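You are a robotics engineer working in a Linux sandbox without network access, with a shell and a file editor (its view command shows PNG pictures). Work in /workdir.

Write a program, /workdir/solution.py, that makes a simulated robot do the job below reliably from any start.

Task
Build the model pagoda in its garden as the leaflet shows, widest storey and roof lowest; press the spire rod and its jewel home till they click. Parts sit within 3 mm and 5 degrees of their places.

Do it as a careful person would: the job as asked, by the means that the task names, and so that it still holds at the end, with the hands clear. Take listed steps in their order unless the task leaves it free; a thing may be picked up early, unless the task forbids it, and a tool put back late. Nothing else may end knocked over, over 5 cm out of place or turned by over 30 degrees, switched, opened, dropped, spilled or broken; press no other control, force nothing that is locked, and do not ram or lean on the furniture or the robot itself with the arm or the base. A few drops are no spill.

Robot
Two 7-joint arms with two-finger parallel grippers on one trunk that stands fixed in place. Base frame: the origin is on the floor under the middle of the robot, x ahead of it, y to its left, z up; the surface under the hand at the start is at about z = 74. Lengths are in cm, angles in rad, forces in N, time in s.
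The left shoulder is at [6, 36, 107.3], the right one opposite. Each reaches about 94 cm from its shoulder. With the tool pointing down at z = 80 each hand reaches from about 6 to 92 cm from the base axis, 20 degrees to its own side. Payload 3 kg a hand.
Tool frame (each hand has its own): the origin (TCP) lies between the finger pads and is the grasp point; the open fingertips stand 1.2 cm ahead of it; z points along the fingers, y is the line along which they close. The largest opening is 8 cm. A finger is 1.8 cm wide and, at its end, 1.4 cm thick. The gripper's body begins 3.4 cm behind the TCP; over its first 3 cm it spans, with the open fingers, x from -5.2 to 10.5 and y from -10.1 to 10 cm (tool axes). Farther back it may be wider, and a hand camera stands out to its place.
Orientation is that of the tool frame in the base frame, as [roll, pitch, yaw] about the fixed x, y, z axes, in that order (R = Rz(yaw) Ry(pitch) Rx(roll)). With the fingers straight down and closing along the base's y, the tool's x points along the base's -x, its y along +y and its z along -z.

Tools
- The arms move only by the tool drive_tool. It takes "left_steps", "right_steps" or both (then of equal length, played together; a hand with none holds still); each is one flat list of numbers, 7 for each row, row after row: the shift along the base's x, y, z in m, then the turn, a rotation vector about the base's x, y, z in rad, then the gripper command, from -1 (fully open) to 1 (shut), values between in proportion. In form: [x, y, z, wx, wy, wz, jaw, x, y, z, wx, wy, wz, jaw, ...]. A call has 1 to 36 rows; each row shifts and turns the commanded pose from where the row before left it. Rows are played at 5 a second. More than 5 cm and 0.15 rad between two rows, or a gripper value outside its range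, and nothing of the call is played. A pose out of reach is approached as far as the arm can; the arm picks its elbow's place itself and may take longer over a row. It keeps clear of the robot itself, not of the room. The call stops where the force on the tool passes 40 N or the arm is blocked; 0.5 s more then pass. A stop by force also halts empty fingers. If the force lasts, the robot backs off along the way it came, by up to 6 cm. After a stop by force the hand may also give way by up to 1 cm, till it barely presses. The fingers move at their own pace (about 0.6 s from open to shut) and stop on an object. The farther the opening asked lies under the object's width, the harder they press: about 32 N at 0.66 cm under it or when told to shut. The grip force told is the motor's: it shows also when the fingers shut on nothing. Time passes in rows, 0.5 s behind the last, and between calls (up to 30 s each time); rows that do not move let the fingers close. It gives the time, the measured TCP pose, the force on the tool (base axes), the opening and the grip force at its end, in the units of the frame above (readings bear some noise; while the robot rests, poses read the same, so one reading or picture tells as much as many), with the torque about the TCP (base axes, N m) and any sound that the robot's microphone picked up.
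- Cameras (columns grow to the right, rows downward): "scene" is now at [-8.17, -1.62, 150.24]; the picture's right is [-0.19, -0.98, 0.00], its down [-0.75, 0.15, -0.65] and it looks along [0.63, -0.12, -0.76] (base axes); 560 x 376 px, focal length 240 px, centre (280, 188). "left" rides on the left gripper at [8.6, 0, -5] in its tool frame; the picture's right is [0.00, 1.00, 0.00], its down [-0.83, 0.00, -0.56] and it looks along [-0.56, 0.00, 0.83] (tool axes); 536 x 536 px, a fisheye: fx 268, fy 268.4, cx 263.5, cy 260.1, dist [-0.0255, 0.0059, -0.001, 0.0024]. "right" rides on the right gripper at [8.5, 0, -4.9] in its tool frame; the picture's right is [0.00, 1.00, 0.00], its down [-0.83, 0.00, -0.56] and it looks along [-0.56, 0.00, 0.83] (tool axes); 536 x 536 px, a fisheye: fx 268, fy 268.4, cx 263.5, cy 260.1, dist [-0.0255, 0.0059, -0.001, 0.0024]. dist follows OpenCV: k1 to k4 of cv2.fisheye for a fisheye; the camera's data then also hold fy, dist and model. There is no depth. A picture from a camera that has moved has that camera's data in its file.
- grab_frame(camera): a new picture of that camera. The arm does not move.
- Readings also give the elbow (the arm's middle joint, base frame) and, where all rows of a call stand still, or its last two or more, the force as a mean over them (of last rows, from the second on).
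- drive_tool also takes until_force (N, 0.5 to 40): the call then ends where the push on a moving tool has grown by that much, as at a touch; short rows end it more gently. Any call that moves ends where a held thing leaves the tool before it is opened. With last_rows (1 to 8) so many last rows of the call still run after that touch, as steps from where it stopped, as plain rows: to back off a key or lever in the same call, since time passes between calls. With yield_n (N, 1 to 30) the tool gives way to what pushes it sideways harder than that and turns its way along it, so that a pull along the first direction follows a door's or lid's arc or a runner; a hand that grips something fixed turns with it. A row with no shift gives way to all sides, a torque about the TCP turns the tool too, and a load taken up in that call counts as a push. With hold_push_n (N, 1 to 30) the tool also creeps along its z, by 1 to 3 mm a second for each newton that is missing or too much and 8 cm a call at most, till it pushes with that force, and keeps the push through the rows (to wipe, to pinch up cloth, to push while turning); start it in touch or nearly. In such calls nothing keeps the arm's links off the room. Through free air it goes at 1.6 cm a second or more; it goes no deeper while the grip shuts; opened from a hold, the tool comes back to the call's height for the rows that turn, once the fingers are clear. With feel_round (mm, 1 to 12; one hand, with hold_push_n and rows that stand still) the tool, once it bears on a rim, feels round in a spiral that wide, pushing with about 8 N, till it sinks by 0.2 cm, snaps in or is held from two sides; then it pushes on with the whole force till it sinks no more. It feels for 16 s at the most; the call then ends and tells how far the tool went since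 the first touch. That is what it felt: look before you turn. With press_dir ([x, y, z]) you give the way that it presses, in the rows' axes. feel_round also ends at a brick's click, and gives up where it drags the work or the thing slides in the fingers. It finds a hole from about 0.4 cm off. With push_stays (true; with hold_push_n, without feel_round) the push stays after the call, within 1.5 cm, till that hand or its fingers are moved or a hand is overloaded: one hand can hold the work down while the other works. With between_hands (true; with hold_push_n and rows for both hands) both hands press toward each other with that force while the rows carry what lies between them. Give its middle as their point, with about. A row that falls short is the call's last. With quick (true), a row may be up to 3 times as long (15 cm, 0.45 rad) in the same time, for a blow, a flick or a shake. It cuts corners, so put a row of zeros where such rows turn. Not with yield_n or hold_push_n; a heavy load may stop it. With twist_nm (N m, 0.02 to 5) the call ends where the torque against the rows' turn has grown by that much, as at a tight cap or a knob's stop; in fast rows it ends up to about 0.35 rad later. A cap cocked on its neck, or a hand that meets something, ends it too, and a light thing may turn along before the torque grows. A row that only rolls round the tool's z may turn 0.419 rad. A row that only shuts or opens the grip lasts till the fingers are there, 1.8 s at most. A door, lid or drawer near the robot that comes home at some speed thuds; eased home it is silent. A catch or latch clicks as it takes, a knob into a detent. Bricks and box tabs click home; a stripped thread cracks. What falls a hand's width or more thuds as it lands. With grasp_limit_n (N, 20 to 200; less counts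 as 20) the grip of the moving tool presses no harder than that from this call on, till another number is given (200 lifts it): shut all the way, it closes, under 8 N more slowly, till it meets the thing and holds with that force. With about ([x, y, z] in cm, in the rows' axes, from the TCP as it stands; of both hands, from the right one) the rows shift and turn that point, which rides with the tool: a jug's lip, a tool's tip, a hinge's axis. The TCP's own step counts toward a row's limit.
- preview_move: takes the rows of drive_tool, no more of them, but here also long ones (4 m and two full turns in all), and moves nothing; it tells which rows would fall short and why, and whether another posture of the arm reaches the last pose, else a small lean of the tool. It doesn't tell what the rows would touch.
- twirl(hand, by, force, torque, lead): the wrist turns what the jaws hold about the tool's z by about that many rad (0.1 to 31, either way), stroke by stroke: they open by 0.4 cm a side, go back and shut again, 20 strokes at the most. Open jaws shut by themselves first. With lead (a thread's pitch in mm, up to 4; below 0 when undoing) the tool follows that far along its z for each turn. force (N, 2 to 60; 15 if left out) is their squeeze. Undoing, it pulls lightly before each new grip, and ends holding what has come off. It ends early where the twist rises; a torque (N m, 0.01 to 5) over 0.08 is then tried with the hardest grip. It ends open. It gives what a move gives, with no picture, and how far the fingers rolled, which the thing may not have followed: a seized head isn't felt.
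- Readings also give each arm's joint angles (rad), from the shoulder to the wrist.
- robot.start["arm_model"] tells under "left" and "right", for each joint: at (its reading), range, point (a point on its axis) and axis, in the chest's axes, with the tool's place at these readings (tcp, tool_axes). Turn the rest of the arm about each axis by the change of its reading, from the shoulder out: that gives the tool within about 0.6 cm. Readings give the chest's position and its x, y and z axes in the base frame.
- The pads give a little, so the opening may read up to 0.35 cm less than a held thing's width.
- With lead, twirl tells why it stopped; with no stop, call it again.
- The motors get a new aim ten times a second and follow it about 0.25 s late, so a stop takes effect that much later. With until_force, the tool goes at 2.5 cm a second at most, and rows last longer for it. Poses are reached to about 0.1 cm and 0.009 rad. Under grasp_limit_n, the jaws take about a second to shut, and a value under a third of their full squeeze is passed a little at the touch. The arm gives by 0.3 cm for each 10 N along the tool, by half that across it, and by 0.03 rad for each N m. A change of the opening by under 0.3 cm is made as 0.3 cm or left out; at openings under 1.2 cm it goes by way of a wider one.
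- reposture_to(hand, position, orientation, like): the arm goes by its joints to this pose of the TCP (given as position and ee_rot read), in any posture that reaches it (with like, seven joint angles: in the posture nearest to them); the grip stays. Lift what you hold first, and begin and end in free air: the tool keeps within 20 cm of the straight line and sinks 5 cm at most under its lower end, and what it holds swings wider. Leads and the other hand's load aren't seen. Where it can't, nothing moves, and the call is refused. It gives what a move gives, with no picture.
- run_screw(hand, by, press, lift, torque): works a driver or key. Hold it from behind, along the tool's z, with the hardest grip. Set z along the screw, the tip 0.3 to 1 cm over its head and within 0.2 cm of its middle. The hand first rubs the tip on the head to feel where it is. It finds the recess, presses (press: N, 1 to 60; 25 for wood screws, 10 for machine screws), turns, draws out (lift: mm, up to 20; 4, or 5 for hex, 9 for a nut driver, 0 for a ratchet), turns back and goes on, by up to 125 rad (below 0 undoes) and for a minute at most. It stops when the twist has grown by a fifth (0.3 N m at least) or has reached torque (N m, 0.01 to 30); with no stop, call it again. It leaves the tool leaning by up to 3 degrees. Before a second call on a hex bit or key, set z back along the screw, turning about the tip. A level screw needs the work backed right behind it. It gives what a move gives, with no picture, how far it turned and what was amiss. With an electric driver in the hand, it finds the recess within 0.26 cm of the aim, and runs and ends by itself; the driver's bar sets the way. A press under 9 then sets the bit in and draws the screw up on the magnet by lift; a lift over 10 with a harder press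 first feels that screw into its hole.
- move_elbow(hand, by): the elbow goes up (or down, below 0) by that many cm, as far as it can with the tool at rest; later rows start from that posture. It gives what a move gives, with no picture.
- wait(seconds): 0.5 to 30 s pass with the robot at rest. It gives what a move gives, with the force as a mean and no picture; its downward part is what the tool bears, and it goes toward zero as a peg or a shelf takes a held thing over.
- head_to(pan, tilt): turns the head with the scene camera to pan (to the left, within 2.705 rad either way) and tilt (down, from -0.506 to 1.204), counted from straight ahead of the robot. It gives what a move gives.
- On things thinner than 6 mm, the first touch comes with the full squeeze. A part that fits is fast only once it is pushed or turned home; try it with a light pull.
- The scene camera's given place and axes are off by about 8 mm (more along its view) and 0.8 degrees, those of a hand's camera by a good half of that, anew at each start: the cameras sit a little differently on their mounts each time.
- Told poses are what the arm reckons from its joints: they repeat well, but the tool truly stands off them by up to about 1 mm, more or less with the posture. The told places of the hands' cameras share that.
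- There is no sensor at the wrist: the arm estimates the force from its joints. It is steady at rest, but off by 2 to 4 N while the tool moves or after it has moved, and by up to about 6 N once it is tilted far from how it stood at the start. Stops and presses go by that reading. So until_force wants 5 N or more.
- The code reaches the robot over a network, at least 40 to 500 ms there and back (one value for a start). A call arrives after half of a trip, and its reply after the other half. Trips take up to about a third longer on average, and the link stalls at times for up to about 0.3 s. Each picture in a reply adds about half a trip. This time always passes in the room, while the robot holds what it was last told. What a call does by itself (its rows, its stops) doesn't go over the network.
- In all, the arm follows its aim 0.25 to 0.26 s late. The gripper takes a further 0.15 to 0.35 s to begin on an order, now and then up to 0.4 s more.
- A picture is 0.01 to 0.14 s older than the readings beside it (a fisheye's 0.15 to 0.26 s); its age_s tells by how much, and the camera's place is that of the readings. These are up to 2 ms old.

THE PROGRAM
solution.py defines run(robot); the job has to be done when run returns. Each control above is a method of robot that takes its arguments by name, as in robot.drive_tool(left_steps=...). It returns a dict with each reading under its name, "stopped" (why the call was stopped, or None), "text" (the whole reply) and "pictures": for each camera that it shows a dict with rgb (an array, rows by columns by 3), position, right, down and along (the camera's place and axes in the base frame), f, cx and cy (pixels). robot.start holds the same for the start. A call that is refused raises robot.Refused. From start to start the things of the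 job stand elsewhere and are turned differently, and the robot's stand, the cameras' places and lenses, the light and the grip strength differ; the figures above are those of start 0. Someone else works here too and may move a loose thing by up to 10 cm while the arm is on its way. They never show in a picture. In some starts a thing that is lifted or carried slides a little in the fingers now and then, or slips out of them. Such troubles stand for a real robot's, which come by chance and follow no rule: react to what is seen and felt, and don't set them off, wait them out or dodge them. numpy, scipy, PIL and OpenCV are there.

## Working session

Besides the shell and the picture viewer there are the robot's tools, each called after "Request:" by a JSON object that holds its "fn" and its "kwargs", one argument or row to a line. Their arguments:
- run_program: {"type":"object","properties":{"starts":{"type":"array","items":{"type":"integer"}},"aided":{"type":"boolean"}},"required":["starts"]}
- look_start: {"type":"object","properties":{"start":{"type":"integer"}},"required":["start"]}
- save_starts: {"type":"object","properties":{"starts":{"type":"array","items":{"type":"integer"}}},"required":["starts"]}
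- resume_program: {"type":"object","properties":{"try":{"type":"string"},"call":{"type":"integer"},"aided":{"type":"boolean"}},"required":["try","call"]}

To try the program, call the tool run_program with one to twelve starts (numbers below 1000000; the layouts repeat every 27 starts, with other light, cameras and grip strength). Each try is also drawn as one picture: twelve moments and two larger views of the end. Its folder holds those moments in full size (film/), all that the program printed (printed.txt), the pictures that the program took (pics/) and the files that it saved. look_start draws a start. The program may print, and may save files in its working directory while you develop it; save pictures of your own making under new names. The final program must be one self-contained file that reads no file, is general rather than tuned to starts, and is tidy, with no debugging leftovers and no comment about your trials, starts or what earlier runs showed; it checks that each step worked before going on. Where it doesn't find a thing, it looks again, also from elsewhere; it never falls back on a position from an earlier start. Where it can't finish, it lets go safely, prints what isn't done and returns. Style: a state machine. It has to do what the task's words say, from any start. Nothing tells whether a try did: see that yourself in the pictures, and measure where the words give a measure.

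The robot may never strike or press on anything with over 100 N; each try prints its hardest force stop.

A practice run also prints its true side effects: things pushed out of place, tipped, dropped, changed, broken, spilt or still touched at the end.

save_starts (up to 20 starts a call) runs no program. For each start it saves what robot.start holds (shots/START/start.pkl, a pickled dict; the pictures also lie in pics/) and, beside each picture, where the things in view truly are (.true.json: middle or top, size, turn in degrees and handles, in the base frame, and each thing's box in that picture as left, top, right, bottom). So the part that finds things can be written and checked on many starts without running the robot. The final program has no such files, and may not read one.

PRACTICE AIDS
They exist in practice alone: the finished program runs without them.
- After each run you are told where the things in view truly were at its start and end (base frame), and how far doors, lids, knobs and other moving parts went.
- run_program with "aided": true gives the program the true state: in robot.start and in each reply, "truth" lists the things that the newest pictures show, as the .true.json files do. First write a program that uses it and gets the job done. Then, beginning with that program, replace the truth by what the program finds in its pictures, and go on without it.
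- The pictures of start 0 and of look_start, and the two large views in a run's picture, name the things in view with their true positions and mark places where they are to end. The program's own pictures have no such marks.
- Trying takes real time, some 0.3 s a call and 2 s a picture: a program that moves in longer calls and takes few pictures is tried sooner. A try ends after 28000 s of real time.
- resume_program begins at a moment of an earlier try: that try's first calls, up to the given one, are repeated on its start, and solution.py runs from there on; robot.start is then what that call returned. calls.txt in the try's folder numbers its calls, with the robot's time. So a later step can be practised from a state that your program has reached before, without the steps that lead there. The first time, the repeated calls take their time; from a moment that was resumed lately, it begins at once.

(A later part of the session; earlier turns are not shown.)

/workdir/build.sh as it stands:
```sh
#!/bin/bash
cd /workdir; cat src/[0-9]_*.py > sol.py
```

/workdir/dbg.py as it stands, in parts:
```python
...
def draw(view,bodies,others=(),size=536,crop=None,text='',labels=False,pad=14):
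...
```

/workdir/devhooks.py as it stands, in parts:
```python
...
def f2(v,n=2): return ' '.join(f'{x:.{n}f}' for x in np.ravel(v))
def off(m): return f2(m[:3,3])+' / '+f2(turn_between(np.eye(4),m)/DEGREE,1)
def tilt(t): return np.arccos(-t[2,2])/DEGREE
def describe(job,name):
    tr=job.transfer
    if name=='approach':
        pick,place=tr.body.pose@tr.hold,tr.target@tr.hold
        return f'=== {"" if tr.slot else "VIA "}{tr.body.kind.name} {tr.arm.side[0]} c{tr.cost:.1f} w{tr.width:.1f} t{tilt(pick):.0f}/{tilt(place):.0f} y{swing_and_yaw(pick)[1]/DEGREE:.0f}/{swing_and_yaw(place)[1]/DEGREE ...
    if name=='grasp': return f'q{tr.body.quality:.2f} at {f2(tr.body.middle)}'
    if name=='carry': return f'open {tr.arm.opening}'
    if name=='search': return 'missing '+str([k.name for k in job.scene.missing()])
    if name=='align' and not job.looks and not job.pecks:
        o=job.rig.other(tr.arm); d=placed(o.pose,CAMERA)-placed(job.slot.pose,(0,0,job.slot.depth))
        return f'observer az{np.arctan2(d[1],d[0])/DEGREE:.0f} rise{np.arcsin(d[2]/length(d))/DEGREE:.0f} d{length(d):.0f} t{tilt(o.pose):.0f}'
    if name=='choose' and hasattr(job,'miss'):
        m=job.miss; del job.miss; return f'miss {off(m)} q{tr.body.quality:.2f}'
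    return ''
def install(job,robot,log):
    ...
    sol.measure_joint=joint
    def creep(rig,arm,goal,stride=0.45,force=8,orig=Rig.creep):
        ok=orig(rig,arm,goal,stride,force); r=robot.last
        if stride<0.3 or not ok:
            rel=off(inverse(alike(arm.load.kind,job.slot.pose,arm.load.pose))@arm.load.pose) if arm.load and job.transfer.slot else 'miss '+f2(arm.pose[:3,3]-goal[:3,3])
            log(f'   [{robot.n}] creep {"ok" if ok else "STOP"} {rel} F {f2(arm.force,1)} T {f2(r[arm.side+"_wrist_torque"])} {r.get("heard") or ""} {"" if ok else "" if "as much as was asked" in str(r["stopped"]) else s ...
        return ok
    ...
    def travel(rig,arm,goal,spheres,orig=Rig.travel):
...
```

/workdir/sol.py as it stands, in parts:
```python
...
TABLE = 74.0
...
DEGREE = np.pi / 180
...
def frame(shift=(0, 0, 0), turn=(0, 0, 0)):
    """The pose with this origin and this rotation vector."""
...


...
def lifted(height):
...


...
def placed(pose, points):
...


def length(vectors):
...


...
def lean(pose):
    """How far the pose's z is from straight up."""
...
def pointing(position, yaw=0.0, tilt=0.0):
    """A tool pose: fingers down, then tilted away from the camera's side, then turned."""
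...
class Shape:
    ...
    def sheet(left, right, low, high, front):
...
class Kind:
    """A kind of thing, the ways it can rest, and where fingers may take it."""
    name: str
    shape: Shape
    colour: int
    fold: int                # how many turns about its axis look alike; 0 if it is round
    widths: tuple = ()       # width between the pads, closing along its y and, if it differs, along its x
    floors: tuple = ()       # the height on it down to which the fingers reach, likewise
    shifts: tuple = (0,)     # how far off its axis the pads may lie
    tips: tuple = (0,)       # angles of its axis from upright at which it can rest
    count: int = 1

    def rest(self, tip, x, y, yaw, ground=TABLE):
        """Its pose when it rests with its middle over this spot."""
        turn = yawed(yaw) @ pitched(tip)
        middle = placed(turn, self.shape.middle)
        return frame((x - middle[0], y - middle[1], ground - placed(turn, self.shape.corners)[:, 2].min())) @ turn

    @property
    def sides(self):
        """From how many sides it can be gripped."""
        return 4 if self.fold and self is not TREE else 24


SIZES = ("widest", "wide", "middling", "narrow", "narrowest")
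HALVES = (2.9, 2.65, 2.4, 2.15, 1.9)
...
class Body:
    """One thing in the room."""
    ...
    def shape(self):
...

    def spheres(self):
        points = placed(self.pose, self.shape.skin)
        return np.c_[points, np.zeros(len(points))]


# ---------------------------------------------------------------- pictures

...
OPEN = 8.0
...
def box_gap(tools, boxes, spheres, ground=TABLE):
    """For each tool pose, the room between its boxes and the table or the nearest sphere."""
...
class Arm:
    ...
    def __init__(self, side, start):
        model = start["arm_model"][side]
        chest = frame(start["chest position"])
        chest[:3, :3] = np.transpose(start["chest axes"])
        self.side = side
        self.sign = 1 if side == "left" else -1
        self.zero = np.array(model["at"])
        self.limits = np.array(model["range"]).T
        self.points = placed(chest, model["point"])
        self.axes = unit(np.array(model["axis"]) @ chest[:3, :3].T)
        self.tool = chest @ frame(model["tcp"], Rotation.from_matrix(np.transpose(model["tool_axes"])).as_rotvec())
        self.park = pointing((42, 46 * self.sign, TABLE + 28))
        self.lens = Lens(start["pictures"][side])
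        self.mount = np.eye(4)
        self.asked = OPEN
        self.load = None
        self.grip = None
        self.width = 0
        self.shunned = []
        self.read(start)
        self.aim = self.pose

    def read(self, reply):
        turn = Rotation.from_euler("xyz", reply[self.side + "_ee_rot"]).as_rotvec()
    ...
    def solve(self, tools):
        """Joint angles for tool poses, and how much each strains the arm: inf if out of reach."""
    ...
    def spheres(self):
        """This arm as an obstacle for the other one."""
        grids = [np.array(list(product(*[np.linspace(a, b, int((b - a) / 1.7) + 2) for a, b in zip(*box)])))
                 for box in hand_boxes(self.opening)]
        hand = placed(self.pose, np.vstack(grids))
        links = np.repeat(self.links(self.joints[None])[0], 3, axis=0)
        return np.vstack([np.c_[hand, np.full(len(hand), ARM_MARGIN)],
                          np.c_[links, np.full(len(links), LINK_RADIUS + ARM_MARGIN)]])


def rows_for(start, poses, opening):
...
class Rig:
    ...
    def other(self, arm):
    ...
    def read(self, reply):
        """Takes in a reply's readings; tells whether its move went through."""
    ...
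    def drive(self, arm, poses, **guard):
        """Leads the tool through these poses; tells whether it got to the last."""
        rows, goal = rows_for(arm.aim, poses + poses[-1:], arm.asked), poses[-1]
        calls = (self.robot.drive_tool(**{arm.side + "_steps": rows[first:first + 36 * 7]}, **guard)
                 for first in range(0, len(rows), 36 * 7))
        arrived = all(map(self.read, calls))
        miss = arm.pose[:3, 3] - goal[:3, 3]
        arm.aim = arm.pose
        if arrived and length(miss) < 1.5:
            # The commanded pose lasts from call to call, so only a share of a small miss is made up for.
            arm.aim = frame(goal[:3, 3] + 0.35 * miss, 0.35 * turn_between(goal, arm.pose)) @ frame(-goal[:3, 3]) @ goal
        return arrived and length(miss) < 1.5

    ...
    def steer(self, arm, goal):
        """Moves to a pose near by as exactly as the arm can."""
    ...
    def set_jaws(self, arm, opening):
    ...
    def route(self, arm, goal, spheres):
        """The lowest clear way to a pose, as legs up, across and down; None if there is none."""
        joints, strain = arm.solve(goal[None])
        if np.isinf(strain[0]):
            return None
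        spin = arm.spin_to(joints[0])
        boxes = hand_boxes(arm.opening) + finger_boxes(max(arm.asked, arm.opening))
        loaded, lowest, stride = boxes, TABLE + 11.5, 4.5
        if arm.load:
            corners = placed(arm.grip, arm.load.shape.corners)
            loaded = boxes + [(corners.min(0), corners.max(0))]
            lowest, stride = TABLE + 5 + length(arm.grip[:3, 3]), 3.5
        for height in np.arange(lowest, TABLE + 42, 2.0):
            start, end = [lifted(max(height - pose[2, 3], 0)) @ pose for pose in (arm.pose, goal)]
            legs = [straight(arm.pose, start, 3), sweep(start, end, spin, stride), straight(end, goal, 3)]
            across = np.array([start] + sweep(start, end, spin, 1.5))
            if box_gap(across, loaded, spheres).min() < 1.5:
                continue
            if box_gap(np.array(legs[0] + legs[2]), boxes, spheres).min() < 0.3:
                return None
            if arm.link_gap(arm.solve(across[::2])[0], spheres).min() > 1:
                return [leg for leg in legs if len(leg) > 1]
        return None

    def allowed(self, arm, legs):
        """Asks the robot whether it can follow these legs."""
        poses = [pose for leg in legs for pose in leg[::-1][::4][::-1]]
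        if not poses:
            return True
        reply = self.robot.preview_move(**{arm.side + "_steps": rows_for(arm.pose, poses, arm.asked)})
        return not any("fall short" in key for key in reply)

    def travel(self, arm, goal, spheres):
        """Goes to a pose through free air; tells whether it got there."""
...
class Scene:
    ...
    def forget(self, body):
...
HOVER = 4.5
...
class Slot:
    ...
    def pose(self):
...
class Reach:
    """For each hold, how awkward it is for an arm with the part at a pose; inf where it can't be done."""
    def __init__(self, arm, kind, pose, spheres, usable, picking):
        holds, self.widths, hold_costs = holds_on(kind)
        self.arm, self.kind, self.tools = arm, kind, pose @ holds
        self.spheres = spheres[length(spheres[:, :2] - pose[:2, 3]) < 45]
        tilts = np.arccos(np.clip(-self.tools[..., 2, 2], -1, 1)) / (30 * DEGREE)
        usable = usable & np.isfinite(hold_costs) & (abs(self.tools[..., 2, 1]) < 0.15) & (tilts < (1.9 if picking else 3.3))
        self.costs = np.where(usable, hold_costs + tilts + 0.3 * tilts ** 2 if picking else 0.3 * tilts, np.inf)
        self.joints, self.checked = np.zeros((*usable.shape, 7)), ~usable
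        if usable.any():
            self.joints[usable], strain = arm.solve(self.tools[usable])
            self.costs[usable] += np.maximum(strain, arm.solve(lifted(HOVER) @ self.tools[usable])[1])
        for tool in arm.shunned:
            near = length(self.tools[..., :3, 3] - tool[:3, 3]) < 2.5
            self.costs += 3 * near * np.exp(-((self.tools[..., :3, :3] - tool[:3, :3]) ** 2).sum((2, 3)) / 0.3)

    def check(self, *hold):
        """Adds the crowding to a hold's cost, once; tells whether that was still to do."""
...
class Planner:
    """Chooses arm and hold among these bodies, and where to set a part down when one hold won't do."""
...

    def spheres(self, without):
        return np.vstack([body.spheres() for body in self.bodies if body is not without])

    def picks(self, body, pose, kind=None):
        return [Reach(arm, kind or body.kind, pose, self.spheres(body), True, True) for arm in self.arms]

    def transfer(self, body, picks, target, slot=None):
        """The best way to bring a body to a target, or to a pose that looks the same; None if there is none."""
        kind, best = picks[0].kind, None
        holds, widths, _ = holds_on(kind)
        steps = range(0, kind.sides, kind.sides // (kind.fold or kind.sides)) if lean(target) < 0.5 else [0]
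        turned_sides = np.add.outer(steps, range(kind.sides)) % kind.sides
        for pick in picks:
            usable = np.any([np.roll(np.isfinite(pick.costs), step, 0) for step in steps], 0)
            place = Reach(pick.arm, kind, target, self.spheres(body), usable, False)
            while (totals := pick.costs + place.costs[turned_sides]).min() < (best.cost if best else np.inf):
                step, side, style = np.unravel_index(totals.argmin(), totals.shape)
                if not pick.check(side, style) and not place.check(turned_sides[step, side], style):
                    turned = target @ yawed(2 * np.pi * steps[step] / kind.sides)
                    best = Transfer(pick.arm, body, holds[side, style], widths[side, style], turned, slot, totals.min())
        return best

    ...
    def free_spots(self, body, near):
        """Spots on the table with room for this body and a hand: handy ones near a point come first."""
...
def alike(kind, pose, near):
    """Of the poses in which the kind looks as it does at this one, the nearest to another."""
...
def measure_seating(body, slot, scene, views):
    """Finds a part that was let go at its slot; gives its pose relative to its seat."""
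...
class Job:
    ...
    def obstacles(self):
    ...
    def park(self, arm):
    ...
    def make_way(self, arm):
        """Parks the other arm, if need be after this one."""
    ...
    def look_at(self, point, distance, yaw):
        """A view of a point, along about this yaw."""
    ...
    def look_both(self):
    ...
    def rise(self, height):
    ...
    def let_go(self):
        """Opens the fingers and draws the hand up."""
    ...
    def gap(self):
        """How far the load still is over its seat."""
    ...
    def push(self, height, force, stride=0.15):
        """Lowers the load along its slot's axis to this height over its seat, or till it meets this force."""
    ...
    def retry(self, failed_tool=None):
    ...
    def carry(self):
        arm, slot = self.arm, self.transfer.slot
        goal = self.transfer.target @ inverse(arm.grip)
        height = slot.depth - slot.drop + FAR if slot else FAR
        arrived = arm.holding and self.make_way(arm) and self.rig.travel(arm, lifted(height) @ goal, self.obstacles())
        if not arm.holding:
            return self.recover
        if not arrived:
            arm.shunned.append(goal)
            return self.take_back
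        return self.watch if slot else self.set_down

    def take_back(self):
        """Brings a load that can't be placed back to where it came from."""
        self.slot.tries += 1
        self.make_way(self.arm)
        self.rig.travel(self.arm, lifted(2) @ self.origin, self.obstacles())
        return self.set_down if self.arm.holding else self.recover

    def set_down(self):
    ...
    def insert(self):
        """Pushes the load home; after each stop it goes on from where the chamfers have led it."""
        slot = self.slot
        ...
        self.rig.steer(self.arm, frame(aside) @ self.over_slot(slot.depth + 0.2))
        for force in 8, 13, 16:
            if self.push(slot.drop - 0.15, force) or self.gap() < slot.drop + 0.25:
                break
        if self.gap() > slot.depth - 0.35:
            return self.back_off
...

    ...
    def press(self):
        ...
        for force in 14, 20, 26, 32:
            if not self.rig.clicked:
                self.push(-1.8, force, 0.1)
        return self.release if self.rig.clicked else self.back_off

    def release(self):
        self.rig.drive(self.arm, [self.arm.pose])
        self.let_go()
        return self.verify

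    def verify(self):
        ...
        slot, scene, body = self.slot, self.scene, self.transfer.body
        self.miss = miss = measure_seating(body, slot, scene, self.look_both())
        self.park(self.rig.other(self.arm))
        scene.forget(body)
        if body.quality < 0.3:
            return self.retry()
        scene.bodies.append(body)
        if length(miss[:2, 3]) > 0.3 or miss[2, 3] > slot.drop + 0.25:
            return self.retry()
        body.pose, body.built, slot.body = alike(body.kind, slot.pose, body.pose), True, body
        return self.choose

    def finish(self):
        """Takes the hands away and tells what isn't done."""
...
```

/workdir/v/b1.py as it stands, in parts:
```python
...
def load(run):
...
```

```bash
cd /workdir; export PYTHONPATH=$PYTHONPATH:.; cat > ed.py <<'E'
def sub(f,a,b):
    import glob
    f=glob.glob(f'/workdir/src/{f}_*')[0]; s=open(f).read(); assert s.count(a)==1,(f,s.count(a),a); open(f,'w').write(s.replace(a,b))
E
python3 - <<'E'
from ed import sub
# arms
sub(4,'''        self.park = pointing((42, 46 * self.sign, TABLE + 28))
''','''        self.park = pointing((33, 56 * self.sign, TABLE + 28), 0.5 * self.sign)
''')
sub(4,'''        self.read(start)
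        self.aim = self.pose
''','''        self.read(start)
        self.aim = self.pose
        self.parked = self.spheres_at(self.park, self.solve(self.park[None])[0][0])
''')
sub(4,'''    def spheres(self):
        """This arm as an obstacle for the other one."""
''','''    def spheres(self):
        return self.spheres_at(self.pose, self.joints)

    def spheres_at(self, tool, joints):
        """This arm as an obstacle for the other one."""
''')
sub(4,'''        hand = placed(self.pose, np.vstack(grids))
        links = np.repeat(self.links(self.joints[None])[0], 3, axis=0)''','''        hand = placed(tool, np.vstack(grids))
        links = np.repeat(self.links(joints[None])[0], 3, axis=0)''')
sub(4,'''        calls = (self.robot.drive_tool(**{arm.side + "_steps": rows[first:first + 36 * 7]}, **guard)
                 for first in range(0, len(rows), 36 * 7))
        arrived = all(map(self.read, calls))
''','''        calls = (self.robot.drive_tool(**{arm.side + "_steps": rows[first:first + 36 * 7]}, **guard)
                 for first in range(0, len(rows), 36 * 7))
        try:
            arrived = all(map(self.read, calls))
        except self.robot.Refused:
            arrived = False
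''')
sub(4,'''            if box_gap(np.array(legs[0] + legs[2]), boxes, spheres).min() < 0.3:
                return None
''','''            for leg, least in (legs[0], min(0.3, leeway - 0.3)), (legs[2], 0.3):
                if box_gap(np.array(leg), boxes, spheres).min() < least:
                    return None
''')
sub(4,'''        loaded, lowest, stride = boxes, TABLE + 11.5, 4.5
''','''        leeway = box_gap(arm.pose[None], boxes, spheres)[0]
        loaded, lowest, stride = boxes, TABLE + 11.5, 4.5
''')
sub(4,'''        poses = [pose for leg in legs for pose in leg[::-1][::4][::-1]]
        if not poses:
            return True
        reply = self.robot.preview_move(**{arm.side + "_steps": rows_for(arm.pose, poses, arm.asked)})
        return not any("fall short" in key for key in reply)
''','''        poses = [pose for leg in legs for pose in leg[::-1][::4][::-1]]
        try:
            reply = poses and self.robot.preview_move(**{arm.side + "_steps": rows_for(arm.pose, poses, arm.asked)})
        except self.robot.Refused:
            return False
        return not any("fall short" in key for key in reply)
''')
# plans
sub(6,'''    @property
    def target(self):''','''    @property
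    def place(self):
        """Its pose were there no play in the joints below it."""
        return self.base.place @ self.seat if self.base else self.body.pose

    @property
    def target(self):''')
sub(6,'''        self.costs = np.where(usable, hold_costs + tilts + 0.3 * tilts ** 2 if picking else 0.3 * tilts, np.inf)
''','''        if picking:
            costs = hold_costs + tilts + 0.3 * tilts ** 2
        else:
            # The other hand's camera is to come near, and to see round parts from the side of a finger.
            costs = 0.3 * tilts + 1.5 * np.maximum(arm.sign * self.tools[..., 1, 2], 0)
            costs += 0.6 * (not kind.fold) * self.tools[..., 0, 1] ** 2
        self.costs = np.where(usable, costs, np.inf)
''')
sub(6,'''    def spheres(self, without):
        return np.vstack([body.spheres() for body in self.bodies if body is not without])

    def picks(self, body, pose, kind=None):
        return [Reach(arm, kind or body.kind, pose, self.spheres(body), True, True) for arm in self.arms]
''','''    def spheres(self, without, arm=None):
        return np.vstack([body.spheres() for body in self.bodies if body is not without]
                         + [other.parked for other in self.arms if arm and other is not arm])

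    def picks(self, body, pose, kind=None):
        return [Reach(arm, kind or body.kind, pose, self.spheres(body, arm), True, True) for arm in self.arms]
''')
sub(6,'place = Reach(pick.arm, kind, target, self.spheres(body), usable, False)','place = Reach(pick.arm, kind, target, self.spheres(body, pick.arm), usable, False)')
sub(6,'''            near = length(self.tools[..., :3, 3] - tool[:3, 3]) < 2.5
            self.costs += 3 * near * np.exp(-((self.tools[..., :3, :3] - tool[:3, :3]) ** 2).sum((2, 3)) / 0.3)
''','''            near = length(self.tools[..., :3, 3] - tool[:3, 3]) < 2.5
            unlike = ((self.tools[..., :3, :3] - tool[:3, :3]) ** 2).sum((2, 3))
            self.costs += near * (0.7 + 2.5 * np.exp(-unlike / 0.6))
''')
# states
sub(8,'''        if not arm.holding:
            return self.recover
        if not arrived:
            arm.shunned.append(goal)
            return self.take_back
        return self.watch if slot else self.set_down
''','''        if not arrived:
            self.rig.set_jaws(arm, 0)
        if not arm.holding:
            return self.recover
        if not arrived:
            arm.shunned.append(goal)
            return self.take_back
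        return self.watch if slot else self.set_down
''')
sub(8,'''        """Brings a load that can't be placed back to where it came from."""
        self.slot.tries += 1
        self.make_way(self.arm)
        self.rig.travel(self.arm, lifted(2) @ self.origin, self.obstacles())
        return self.set_down if self.arm.holding else self.recover
''','''        """Brings a load that can't be placed back to where it came from, or else to a free spot."""
        arm, origin = self.arm, self.origin
        self.slot.tries += 1
        self.make_way(arm)
        spots = Planner(self.rig.arms, self.scene.bodies).free_spots(arm.load, origin[:3, 3])
        for spot in [origin[:2, 3], *spots]:
            if not arm.holding or self.rig.travel(arm, frame((*spot - origin[:2, 3], 2)) @ origin, self.obstacles()):
                break
        return self.set_down if arm.holding else self.recover
''')
sub(8,'''        for force in 8, 13, 16:
            if self.push(slot.drop - 0.15, force) or self.gap() < slot.drop + 0.25:
                break
''','''        for force in 8, 12, 16:
            before = self.gap()
            if self.push(slot.drop - 0.15, force) or not slot.drop + 0.25 < self.gap() < before - 0.04:
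                break
''')
sub(8,'''                self.push(-1.8, force, 0.1)
        return self.release if self.rig.clicked else self.back_off

    def release(self):
        self.rig.drive(self.arm, [self.arm.pose])
        self.let_go()
        return self.verify
''','''                self.push(-1.2, force, 0.1)
        return self.release

    def release(self):
        """Takes up the play in the pagoda's joints so that the load stands on its axis, and lets go."""
        arm, slot = self.arm, self.slot
        aside = (slot.place - arm.load.pose)[:2, 3] * (slot.base.base is not None)
        self.rig.steer(arm, frame((*aside.clip(-0.35, 0.35), 0)) @ arm.pose)
        self.let_go()
        return self.press_top if slot.snaps and not self.rig.clicked else self.verify

    def press_top(self):
        """Presses a part that the grip could not bring home with a fingertip on its top."""
        arm, slot = self.arm, self.slot
        top = placed(slot.pose, (0, 0, slot.kind.shape.high[2]))
        self.rig.set_jaws(arm, 0)
        self.make_way(arm)
        for yaw in 0, 0.8, -0.8, 1.6, -1.6:
            tool = pointing(top, yaw) @ frame((0, 0.65, -1.2))
            if self.rig.travel(arm, lifted(2) @ tool, np.vstack([self.obstacles(), self.transfer.body.spheres()])):
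                for force in 14, 22, 30:
                    if not self.rig.clicked:
                        self.rig.creep(arm, lifted(-1.2) @ tool, 0.1, force)
                self.rise(HOVER)
                break
        self.rig.set_jaws(arm, OPEN)
        return self.verify
''')
sub(8,'''        self.miss = miss = measure_seating(body, slot, scene, self.look_both())
        self.park(self.rig.other(self.arm))
        scene.forget(body)
        if body.quality < 0.3:
            return self.retry()
        scene.bodies.append(body)
        if length(miss[:2, 3]) > 0.3 or miss[2, 3] > slot.drop + 0.25:
            return self.retry()
        body.pose, body.built, slot.body = alike(body.kind, slot.pose, body.pose), True, body
        return self.choose
''','''        miss = measure_seating(body, slot, scene, self.look_both())
        self.park(self.rig.other(self.arm))
        scene.forget(body)
        seen = body.quality > 0.3
        seated = self.rig.clicked if slot.snaps else seen and length(miss[:2, 3]) < 0.3 and miss[2, 3] < 0.3
        if seen or seated:
            scene.bodies.append(body)
        if not seated:
            return self.retry()
        body.pose, body.built, slot.body = alike(body.kind, slot.pose, body.pose), True, body
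        return self.choose
''')
E
python3 - <<'E'
s=open('/workdir/devhooks.py').read()
s=s.replace('''    if name=='choose' and hasattr(job,'miss'):
        m=job.miss; del job.miss; return f'miss {off(m)} q{tr.body.quality:.2f}'
''','''    if name=='choose' and MISS: return MISS.pop()
''').replace("def tilt(t)","MISS=[]\ndef tilt(t)")
s=s.replace('''    def creep(rig''','''    def seating(body,slot,scene,views,orig=sol.measure_seating):
        m=orig(body,slot,scene,views); MISS.append(f'miss {f2(m[:3,3])} {lean(m)/DEGREE:.0f}d ax {f2((body.pose-slot.place)[:2,3])} q{body.quality:.2f}')
        if body.quality<0.45 or length(m[:3,3])>0.2: dbg.sheet([dbg.draw(v,[body]+[b for b in scene.bodies if b.built],scene.bodies,380,[body,Body(body.kind,slot.pose)],f'{robot.n} seat',pad=22) for v in views],f'j_{robot.n}.png',2)
        return m
    sol.measure_seating=seating
    def creep(rig''')
open('/workdir/devhooks.py','w').write(s)
E
./build.sh; python3 -c "import sol"; sed -n 1,200p runs/021_start7/calls.txt | tail -5; grep -n "dome" -A12 runs/021_start7/trace.txt | tail -16 | cut -c1-150
```

```text
196 334.5 s drive_tool
197 335.5 s drive_tool
198 335.6 s grab_frame
199 335.7 s grab_frame
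200 337.7 s drive_tool
237:[604] t988 cpu138 approach === dome l c2.2 w2.1 t0/0 y-74/180 at 48.9 1.5 74.6
238-[607] t998 cpu138 grasp q0.78 at 48.90 1.52 74.62
239-[611] t1006 cpu138 carry open 1.94
240-[613] t1014 cpu139 watch 
241-[615] t1019 cpu140 align observer az-150 rise22 d26 t34
242-   [617] joint -0.14 -0.01 6.70 / 0.6 0.3 0.0 grip 0.00 0.06 -0.23 / -0.1 0.2 0.0 q0.70 base q0.73 drift 0.02 -0.02 -0.07 garden 59.81 -15.04 74.1
243-[621] t1025 cpu142 align 
244-   [623] joint -0.02 -0.05 5.99 / 0.3 0.2 -0.0 grip 0.03 0.05 -0.26 / -0.4 0.2 -0.0 q0.74 base q0.70 drift -0.02 -0.05 -0.07 garden 59.81 -15.07 7
245-[623] t1025 cpu143 insert 
246-   [628] creep ok -0.03 0.09 1.05 / -0.1 0.2 0.0 F -0.1 -0.3 0.6 T 0.02 -0.25 0.11  
247-[628] t1038 cpu143 release 
248-[631] t1043 cpu143 verify 
249-[635] t1047 cpu144 choose miss 0.13 -0.15 -0.07 / 0.1 0.4 0.0 q0.36
```

```bash
cd /workdir; export PYTHONPATH=$PYTHONPATH:.; python3 - <<'E'
from ed import sub
sub(8,'''        miss = measure_seating(body, slot, scene, self.look_both())
        self.park(self.rig.other(self.arm))
        scene.forget(body)
        seen = body.quality > 0.3
        seated = self.rig.clicked if slot.snaps else seen and length(miss[:2, 3]) < 0.3 and miss[2, 3] < 0.3
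        if seen or seated:
            scene.bodies.append(body)
        if not seated:
            return self.retry()
''','''
        def seated(views):
            miss = measure_seating(body, slot, scene, views)[:3, 3]
            if slot.snaps:
                return self.rig.clicked
            return body.quality > 0.3 and length(miss[:2]) < 0.3 and miss[2] < slot.drop + 0.3

        done = seated(self.look_both())
        self.park(self.rig.other(self.arm))
        done = done or seated(self.look_at(body.middle, 20, 0.7) + self.look_at(body.middle, 20, -0.7))
        scene.forget(body)
        scene.bodies += [body] * bool(done or body.quality > 0.3)
        if not done:
            return self.retry()
''')
E
./build.sh; python3 -c "import sol"; cat solution.py
```

```text
import sys; sys.path.insert(0,'/workdir')
import devrun
def run(robot): devrun.main(robot)
```

Request:
{"fn": "run_program", "kwargs": {
  "starts": [27,30,31,32,33,35,36,37]
}}

```text
start 27: the program ran to its end; ended at 1374 s after 751 calls; force stops 0; side effects: none; picture: runs/022_start27/film.png
truly, at the start (base frame, cm): widest pagoda storey middle [38.0, -6.1, 75.1], turned -60.0 degrees; widest pagoda roof middle [54.3, -52.7, 75.4], turned 132.0 degrees; wide pagoda storey middle [53.2, 12.2, 75.1], turned 80.0 degrees; wide pagoda roof middle [72.1, -36.2, 75.4], turned -94.0 degrees; middling pagoda storey middle [82.5, -1.4, 75.1], turned -162.0 degrees; middling pagoda roof middle [39.4, -27.3, 75.4], turned 137.0 degrees; narrow pagoda storey middle [43.1, 22.6, 75.1], turned 98.0 degrees; narrow pagoda roof middle [73.4, -50.5, 75.4], turned -96.0 degrees; narrowest pagoda storey middle [66.8, 17.1, 75.1], turned -120.0 degrees; narrowest pagoda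 roof middle [79.7, -13.4, 76.0], turned -82.0 degrees; model lantern middle [38.1, 14.2, 76.3], turned 138.0 degrees; model lantern middle [46.8, 13.4, 76.3], turned 79.0 degrees; model tree middle [88.1, 20.0, 78.1], turned 175.0 degrees; model stair middle [67.6, 31.1, 75.0], turned 125.0 degrees; spire dome middle [79.3, 19.4, 74.6], turned 86.0 degrees; ring stack middle [68.3, 8.8, 75.7], turned 55.0 degrees
truly, at the end (base frame, cm): widest pagoda roof middle [62.4, -15.0, 79.5], turned 90.0 degrees; wide pagoda storey middle [62.4, -15.0, 81.0], turned 0.0 degrees; wide pagoda roof middle [62.4, -14.9, 82.8], turned 180.0 degrees; middling pagoda storey middle [62.4, -14.9, 84.3], turned 0.0 degrees; middling pagoda roof middle [62.4, -14.9, 86.1], turned -90.0 degrees; narrow pagoda storey middle [62.4, -15.0, 87.6], turned 0.0 degrees; narrow pagoda roof middle [62.4, -14.9, 89.4], turned 90.0 degrees; narrowest pagoda storey middle [62.4, -15.0, 90.9], turned -180.0 degrees; narrowest pagoda roof middle [62.4, -15.0, 93.3], turned -180.0 degrees; model lantern middle [54.6, -19.4, 77.1], turned 89.0 degrees; model lantern middle [54.6, -10.4, 77.1], turned 0.0 degrees; model tree middle [64.4, -6.6, 78.8], turned 1.0 degrees; model stair middle [57.0, -14.9, 75.6], turned -91.0 degrees; spire dome middle [62.4, -15.0, 95.9], turned 85.0 degrees; ring stack middle [62.4, -15.0, 98.2], turned 48.0 degrees; spire jewel middle [62.4, -15.0, 101.3], turned -154.0 degrees
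built 18 tries 100000000101000100 cpu 178 real 1736

start 30: the program ran to its end; ended at 1413 s after 719 calls; force stops 0; side effects: none; picture: runs/022_start30/film.png
truly, at the start (base frame, cm): widest pagoda storey middle [36.5, -4.8, 75.1], turned -158.0 degrees; widest pagoda roof middle [59.2, -67.5, 75.4], turned 136.0 degrees; wide pagoda storey middle [41.0, -15.4, 75.1], turned -59.0 degrees; wide pagoda roof middle [78.6, -46.8, 75.4], turned 73.0 degrees; middling pagoda storey middle [65.9, 21.7, 75.1], turned 69.0 degrees; middling pagoda roof middle [39.7, -38.2, 75.4], turned -87.0 degrees; narrow pagoda storey middle [86.3, 4.5, 75.1], turned -110.0 degrees; narrow pagoda roof middle [74.4, -60.6, 75.4], turned -179.0 degrees; narrowest pagoda storey middle [82.5, -20.8, 75.1], turned 117.0 degrees; narrowest pagoda roof middle [77.7, -31.5, 76.0], turned -64.0 degrees; model lantern middle [84.2, -1.7, 76.3], turned -61.0 degrees; model lantern middle [80.8, -8.9, 76.3], turned 51.0 degrees; model tree middle [44.2, 7.1, 78.1], turned -23.0 degrees; model stair middle [56.5, 7.1, 75.0], turned -1.0 degrees; spire dome middle [53.0, -3.3, 74.6], turned 47.0 degrees; ring stack middle [44.7, -27.7, 75.7], turned 104.0 degrees
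truly, at the end (base frame, cm): widest pagoda roof middle [62.4, -25.0, 79.5], turned 90.0 degrees; wide pagoda storey middle [62.4, -25.0, 81.0], turned -90.0 degrees; wide pagoda roof middle [62.4, -25.0, 82.8], turned 0.0 degrees; middling pagoda storey middle [62.4, -25.0, 84.3], turned -1.0 degrees; middling pagoda roof middle [62.4, -25.0, 86.1], turned -91.0 degrees; narrow pagoda storey middle [62.4, -25.0, 87.6], turned -91.0 degrees; narrow pagoda roof middle [62.4, -24.9, 89.4], turned -91.0 degrees; narrowest pagoda storey middle [62.4, -24.9, 90.9], turned 179.0 degrees; narrowest pagoda roof middle [62.3, -24.9, 93.3], turned -1.0 degrees; model lantern middle [54.6, -29.5, 77.1], turned 90.0 degrees; model lantern middle [54.7, -20.5, 77.1], turned 90.0 degrees; model tree middle [64.4, -16.6, 78.8], turned -91.0 degrees; model stair middle [57.0, -25.0, 75.6], turned -90.0 degrees; spire dome middle [62.3, -24.9, 95.9], turned -165.0 degrees; ring stack middle [62.4, -24.9, 98.2], turned -57.0 degrees; spire jewel middle [62.3, -24.9, 101.3], turned -28.0 degrees
built 18 tries 000000000020000000 cpu 177 real 1795

start 31: the program ran to its end; ended at 1296 s after 688 calls; force stops 0; side effects: none; picture: runs/022_start31/film.png
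truly, at the start (base frame, cm): widest pagoda storey middle [39.0, -14.4, 75.1], turned -138.0 degrees; widest pagoda roof middle [51.7, -50.8, 75.4], turned -148.0 degrees; wide pagoda storey middle [66.4, 25.3, 75.1], turned 156.0 degrees; wide pagoda roof middle [80.8, -36.7, 75.4], turned 12.0 degrees; middling pagoda storey middle [82.7, 6.0, 75.1], turned -129.0 degrees; middling pagoda roof middle [60.3, -33.4, 75.4], turned -170.0 degrees; narrow pagoda storey middle [48.2, -8.9, 75.1], turned -175.0 degrees; narrow pagoda roof middle [75.9, -59.5, 75.4], turned 43.0 degrees; narrowest pagoda storey middle [65.3, 1.4, 75.1], turned 122.0 degrees; narrowest pagoda roof middle [75.0, -14.4, 76.0], turned -97.0 degrees; model lantern middle [54.6, 6.6, 76.3], turned 38.0 degrees; model lantern middle [66.8, 18.0, 76.3], turned -175.0 degrees; model tree middle [39.8, 27.1, 78.1], turned 126.0 degrees; model stair middle [57.7, 15.0, 75.0], turned -24.0 degrees; spire dome middle [84.0, -0.5, 74.6], turned 58.0 degrees; ring stack middle [83.0, -22.0, 75.7], turned -87.0 degrees
truly, at the end (base frame, cm): widest pagoda roof middle [62.4, -14.9, 79.5], turned 180.0 degrees; wide pagoda storey middle [62.4, -14.9, 81.0], turned 90.0 degrees; wide pagoda roof middle [62.5, -14.9, 82.8], turned 0.0 degrees; middling pagoda storey middle [62.5, -14.9, 84.3], turned -180.0 degrees; middling pagoda roof middle [62.5, -15.0, 86.1], turned -180.0 degrees; narrow pagoda storey middle [62.5, -15.0, 87.6], turned 90.0 degrees; narrow pagoda roof middle [62.4, -15.0, 89.4], turned 0.0 degrees; narrowest pagoda storey middle [62.4, -15.0, 90.9], turned 90.0 degrees; narrowest pagoda roof middle [62.4, -14.9, 93.3], turned -90.0 degrees; model lantern middle [54.5, -19.4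, 77.1], turned 0.0 degrees; model lantern middle [54.5, -10.4, 77.1], turned 180.0 degrees; model tree middle [64.3, -6.5, 78.8], turned 91.0 degrees; model stair middle [56.9, -14.9, 75.6], turned -90.0 degrees; spire dome middle [62.4, -14.9, 95.9], turned 95.0 degrees; ring stack middle [62.5, -14.9, 98.2], turned 111.0 degrees; spire jewel middle [62.4, -14.9, 101.3], turned -45.0 degrees
built 18 tries 000000000000000100 cpu 144 real 1640

start 32: the program ran to its end; ended at 783 s after 339 calls; force stops 0; side effects: none; picture: runs/022_start32/film.png
truly, at the start (base frame, cm): widest pagoda storey middle [49.8, 1.1, 75.1], turned 89.0 degrees; widest pagoda roof middle [46.1, -49.2, 75.4], turned 170.0 degrees; wide pagoda storey middle [59.9, 1.6, 75.1], turned 15.0 degrees; wide pagoda roof middle [61.5, -35.9, 75.4], turned 3.0 degrees; middling pagoda storey middle [41.1, 8.0, 75.1], turned 93.0 degrees; middling pagoda roof middle [44.2, -26.5, 75.4], turned -90.0 degrees; narrow pagoda storey middle [58.9, 31.1, 75.1], turned 82.0 degrees; narrow pagoda roof middle [76.2, -50.4, 75.4], turned -146.0 degrees; narrowest pagoda storey middle [48.0, -8.6, 75.1], turned 167.0 degrees; narrowest pagoda roof middle [78.5, -11.4, 76.0], turned -88.0 degrees; model lantern middle [87.2, 1.8, 76.3], turned 2.0 degrees; model lantern middle [67.6, 2.3, 76.3], turned -128.0 degrees; model tree middle [82.2, 19.8, 78.1], turned -24.0 degrees; model stair middle [55.7, 14.7, 75.0], turned -141.0 degrees; spire dome middle [60.5, 8.4, 74.6], turned 112.0 degrees; ring stack middle [49.1, 21.7, 75.7], turned -170.0 degrees
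truly, at the end (base frame, cm): widest pagoda storey middle [49.8, 1.1, 75.1], turned 89.0 degrees; widest pagoda roof middle [46.1, -49.2, 75.4], turned 170.0 degrees; wide pagoda storey middle [59.9, 1.6, 75.1], turned 15.0 degrees; wide pagoda roof middle [61.5, -35.9, 75.4], turned 3.0 degrees; middling pagoda storey middle [41.1, 8.0, 75.1], turned 93.0 degrees; middling pagoda roof middle [44.2, -26.5, 75.4], turned -90.0 degrees; narrow pagoda storey middle [58.9, 31.1, 75.1], turned 82.0 degrees; narrow pagoda roof middle [76.2, -50.4, 75.4], turned -146.0 degrees; narrowest pagoda storey middle [48.0, -8.6, 75.1], turned 167.0 degrees; narrowest pagoda roof middle [78.5, -11.4, 76.0], turned -88.0 degrees; model lantern middle [87.2, 1.8, 76.3], turned 2.0 degrees; model lantern middle [67.6, 2.3, 76.3], turned -128.0 degrees; model tree middle [64.4, -6.6, 78.8], turned 0.0 degrees; model stair middle [53.0, 11.1, 74.8], turned 44.0 degrees; spire dome middle [60.5, 8.4, 74.6], turned 112.0 degrees; ring stack middle [49.1, 21.7, 75.7], turned -170.0 degrees
Not done: stair, lantern, lantern, widest storey, widest roof, wide storey, wide roof, middling storey, middling roof, narrow storey, narrow roof, narrowest storey, narrowest roof, rod, dome, ring stack, jewel
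built 1 tries 090000000000000000 cpu 256 real 1066

start 33: the program ran to its end; ended at 349 s after 132 calls; force stops 0; side effects: none; picture: runs/022_start33/film.png
truly, at the start (base frame, cm): widest pagoda storey middle [57.0, 1.5, 75.1], turned 34.0 degrees; widest pagoda roof middle [46.5, -64.9, 75.4], turned 90.0 degrees; wide pagoda storey middle [45.6, -11.0, 75.1], turned -36.0 degrees; wide pagoda roof middle [66.8, -47.6, 75.4], turned -85.0 degrees; middling pagoda storey middle [34.3, -5.5, 75.1], turned -128.0 degrees; middling pagoda roof middle [38.7, -38.9, 75.4], turned 68.0 degrees; narrow pagoda storey middle [50.9, 18.8, 75.1], turned -5.0 degrees; narrow pagoda roof middle [66.6, -69.0, 75.4], turned -79.0 degrees; narrowest pagoda storey middle [83.4, -11.7, 75.1], turned 78.0 degrees; narrowest pagoda roof middle [75.2, -33.1, 76.0], turned -88.0 degrees; model lantern middle [64.2, -5.1, 76.3], turned -141.0 degrees; model lantern middle [68.0, 7.7, 76.3], turned -176.0 degrees; model tree middle [86.9, 7.2, 78.1], turned -75.0 degrees; model stair middle [56.7, -9.0, 75.0], turned 23.0 degrees; spire dome middle [46.2, -27.9, 74.6], turned 178.0 degrees; ring stack middle [44.5, -20.4, 75.7], turned -1.0 degrees
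truly, at the end (base frame, cm): widest pagoda storey middle [57.0, 1.5, 75.1], turned 34.0 degrees; widest pagoda roof middle [46.5, -64.9, 75.4], turned 90.0 degrees; wide pagoda storey middle [45.6, -11.0, 75.1], turned -36.0 degrees; wide pagoda roof middle [66.8, -47.6, 75.4], turned -85.0 degrees; middling pagoda storey middle [34.3, -5.5, 75.1], turned -128.0 degrees; middling pagoda roof middle [38.7, -38.9, 75.4], turned 68.0 degrees; narrow pagoda storey middle [50.9, 18.8, 75.1], turned -5.0 degrees; narrow pagoda roof middle [66.6, -69.0, 75.4], turned -79.0 degrees; narrowest pagoda storey middle [83.4, -11.7, 75.1], turned 78.0 degrees; narrowest pagoda roof middle [75.2, -33.1, 76.0], turned -88.0 degrees; model lantern middle [64.2, -5.1, 76.3], turned -141.0 degrees; model lantern middle [68.0, 7.7, 76.3], turned -176.0 degrees; model tree middle [86.9, 7.2, 78.1], turned -75.0 degrees; model stair middle [56.7, -9.0, 75.0], turned 23.0 degrees; spire dome middle [46.2, -27.9, 74.6], turned 178.0 degrees; ring stack middle [44.5, -20.4, 75.7], turned -1.0 degrees
Not done: tree, stair, lantern, lantern, widest storey, widest roof, wide storey, wide roof, middling storey, middling roof, narrow storey, narrow roof, narrowest storey, narrowest roof, rod, dome, ring stack, jewel
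built 0 tries 800000000000000000 cpu 98 real 548

start 35: the program ran to its end; ended at 1542 s after 743 calls; force stops 0; side effects: none; picture: runs/022_start35/film.png
truly, at the start (base frame, cm): widest pagoda storey middle [82.2, 2.5, 75.1], turned -57.0 degrees; widest pagoda roof middle [61.6, -43.6, 75.4], turned -41.0 degrees; wide pagoda storey middle [41.9, 3.4, 75.1], turned -177.0 degrees; wide pagoda roof middle [77.7, -24.7, 75.4], turned -144.0 degrees; middling pagoda storey middle [40.5, 31.5, 75.1], turned 161.0 degrees; middling pagoda roof middle [44.2, -23.5, 75.4], turned -99.0 degrees; narrow pagoda storey middle [57.1, 15.2, 75.1], turned -113.0 degrees; narrow pagoda roof middle [79.4, -43.3, 75.4], turned 177.0 degrees; narrowest pagoda storey middle [73.3, 1.2, 75.1], turned -65.0 degrees; narrowest pagoda roof middle [75.7, -9.3, 76.0], turned 14.0 degrees; model lantern middle [58.7, 26.1, 76.3], turned 6.0 degrees; model lantern middle [78.8, 38.4, 76.3], turned 132.0 degrees; model tree middle [93.2, 18.2, 78.1], turned 132.0 degrees; model stair middle [56.5, 31.6, 75.0], turned 42.0 degrees; spire dome middle [85.1, 16.6, 74.6], turned -121.0 degrees; ring stack middle [72.8, 29.8, 77.2], turned -153.0 degrees
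truly, at the end (base frame, cm): widest pagoda storey middle [62.5, -5.0, 77.7], turned 0.0 degrees; widest pagoda roof middle [62.5, -5.0, 79.5], turned 0.0 degrees; wide pagoda storey middle [62.5, -5.0, 81.0], turned -90.0 degrees; wide pagoda roof middle [62.5, -5.0, 82.8], turned -90.0 degrees; middling pagoda roof middle [62.5, -5.0, 86.1], turned -91.0 degrees; narrow pagoda roof middle [62.5, -5.0, 89.4], turned -91.0 degrees; narrowest pagoda roof middle [62.5, -5.1, 93.3], turned 179.0 degrees; model lantern middle [54.6, -9.5, 77.1], turned 0.0 degrees; model lantern middle [54.7, -0.4, 77.1], turned 89.0 degrees; model tree middle [64.4, 3.4, 78.8], turned -2.0 degrees; model stair middle [57.0, -4.9, 75.6], turned -90.0 degrees; spire dome middle [62.5, -5.1, 95.9], turned -105.0 degrees; ring stack middle [62.6, -5.0, 98.2], turned 66.0 degrees; spire jewel middle [62.5, -5.1, 101.3], turned -24.0 degrees
built 18 tries 000000000000000020 cpu 198 real 1906

start 36: the program ran to its end; ended at 1443 s after 726 calls; force stops 0; side effects: none; picture: runs/022_start36/film.png
truly, at the start (base frame, cm): widest pagoda storey middle [64.7, 21.4, 75.1], turned 162.0 degrees; widest pagoda roof middle [59.7, -62.1, 75.4], turned 76.0 degrees; wide pagoda storey middle [62.2, -8.1, 75.1], turned 161.0 degrees; wide pagoda roof middle [68.1, -44.4, 75.4], turned 103.0 degrees; middling pagoda storey middle [40.1, 4.4, 75.1], turned 108.0 degrees; middling pagoda roof middle [42.7, -37.2, 75.4], turned 162.0 degrees; narrow pagoda storey middle [54.2, 20.1, 75.1], turned 3.0 degrees; narrow pagoda roof middle [78.5, -60.8, 75.4], turned 151.0 degrees; narrowest pagoda storey middle [54.0, -7.8, 75.1], turned 90.0 degrees; narrowest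 pagoda roof middle [77.1, -26.4, 76.0], turned -78.0 degrees; model lantern middle [58.0, 2.4, 76.3], turned 85.0 degrees; model lantern middle [66.6, -0.6, 76.3], turned 149.0 degrees; model tree middle [86.2, -0.7, 78.1], turned -138.0 degrees; model stair middle [86.8, 12.6, 75.0], turned 96.0 degrees; spire dome middle [83.2, -13.9, 74.6], turned 162.0 degrees; ring stack middle [63.0, 10.9, 75.7], turned -22.0 degrees
truly, at the end (base frame, cm): widest pagoda roof middle [62.4, -24.9, 79.5], turned 180.0 degrees; wide pagoda roof middle [62.4, -25.0, 82.8], turned -90.0 degrees; middling pagoda storey middle [62.4, -25.0, 84.3], turned -90.0 degrees; middling pagoda roof middle [62.4, -25.0, 86.1], turned -90.0 degrees; narrow pagoda storey middle [62.4, -25.0, 87.6], turned 180.0 degrees; narrow pagoda roof middle [62.4, -25.0, 89.4], turned -90.0 degrees; narrowest pagoda storey middle [62.4, -25.0, 90.9], turned 180.0 degrees; narrowest pagoda roof middle [62.4, -25.0, 93.3], turned 180.0 degrees; model lantern middle [54.6, -20.5, 77.1], turned 90.0 degrees; model lantern middle [54.6, -29.5, 77.1], turned 179.0 degrees; model tree middle [64.3, -16.6, 78.8], turned 2.0 degrees; model stair middle [57.0, -24.9, 75.6], turned -90.0 degrees; spire dome middle [62.4, -25.0, 95.9], turned -96.0 degrees; ring stack middle [62.4, -25.0, 98.2], turned -126.0 degrees; spire jewel middle [62.4, -25.0, 101.3], turned -62.0 degrees
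built 18 tries 010000000000000000 cpu 186 real 1860

start 37: the program ran to its end; ended at 670 s after 427 calls; force stops 0; side effects: none; picture: runs/022_start37/film.png
truly, at the start (base frame, cm): widest pagoda storey middle [43.6, -4.9, 75.1], turned -42.0 degrees; widest pagoda roof middle [56.8, -52.2, 75.4], turned 101.0 degrees; wide pagoda storey middle [37.8, 20.3, 75.1], turned 48.0 degrees; wide pagoda roof middle [65.0, -35.3, 75.4], turned 106.0 degrees; middling pagoda storey middle [84.0, 21.1, 75.1], turned -32.0 degrees; middling pagoda roof middle [38.9, -20.3, 75.4], turned 121.0 degrees; narrow pagoda storey middle [73.8, -8.8, 75.1], turned 10.0 degrees; narrow pagoda roof middle [76.1, -59.3, 75.4], turned -4.0 degrees; narrowest pagoda storey middle [41.6, 5.1, 75.1], turned -75.0 degrees; narrowest pagoda roof middle [75.5, -20.7, 76.0], turned -80.0 degrees; model lantern middle [82.4, 5.0, 76.3], turned -106.0 degrees; model lantern middle [66.6, 7.2, 76.3], turned 98.0 degrees; model tree middle [49.2, 14.8, 78.1], turned 54.0 degrees; model stair middle [54.9, 1.9, 75.0], turned -119.0 degrees; spire dome middle [81.3, -3.8, 74.6], turned -100.0 degrees; ring stack middle [79.3, -10.7, 75.7], turned -110.0 degrees
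truly, at the end (base frame, cm): widest pagoda storey middle [43.6, -4.9, 75.1], turned -42.0 degrees; widest pagoda roof middle [56.8, -52.2, 75.4], turned 101.0 degrees; wide pagoda storey middle [37.8, 20.3, 75.1], turned 48.0 degrees; wide pagoda roof middle [65.0, -35.3, 75.4], turned 106.0 degrees; middling pagoda storey middle [84.0, 21.1, 75.1], turned -32.0 degrees; middling pagoda roof middle [38.9, -20.3, 75.4], turned 121.0 degrees; narrow pagoda storey middle [73.8, -8.8, 75.1], turned 10.0 degrees; narrow pagoda roof middle [76.1, -59.3, 75.4], turned -4.0 degrees; narrowest pagoda storey middle [41.6, 5.1, 75.1], turned -75.0 degrees; narrowest pagoda roof middle [75.5, -20.7, 76.0], turned -80.0 degrees; model lantern middle [82.4, 5.0, 76.3], turned -106.0 degrees; model lantern middle [66.6, 7.2, 76.3], turned 98.0 degrees; model tree middle [53.0, 20.1, 75.5], turned -126.0 degrees; model stair middle [54.9, 1.9, 75.0], turned -119.0 degrees; spire dome middle [81.3, -3.8, 74.6], turned -100.0 degrees; ring stack middle [60.4, 17.3, 75.7], turned -59.0 degrees
Not done: tree, stair, lantern, lantern, widest storey, widest roof, wide storey, wide roof, middling storey, middling roof, narrow storey, narrow roof, narrowest storey, narrowest roof, rod, dome, ring stack, jewel
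built 0 tries 900000000000000000 cpu 160 real 984
```

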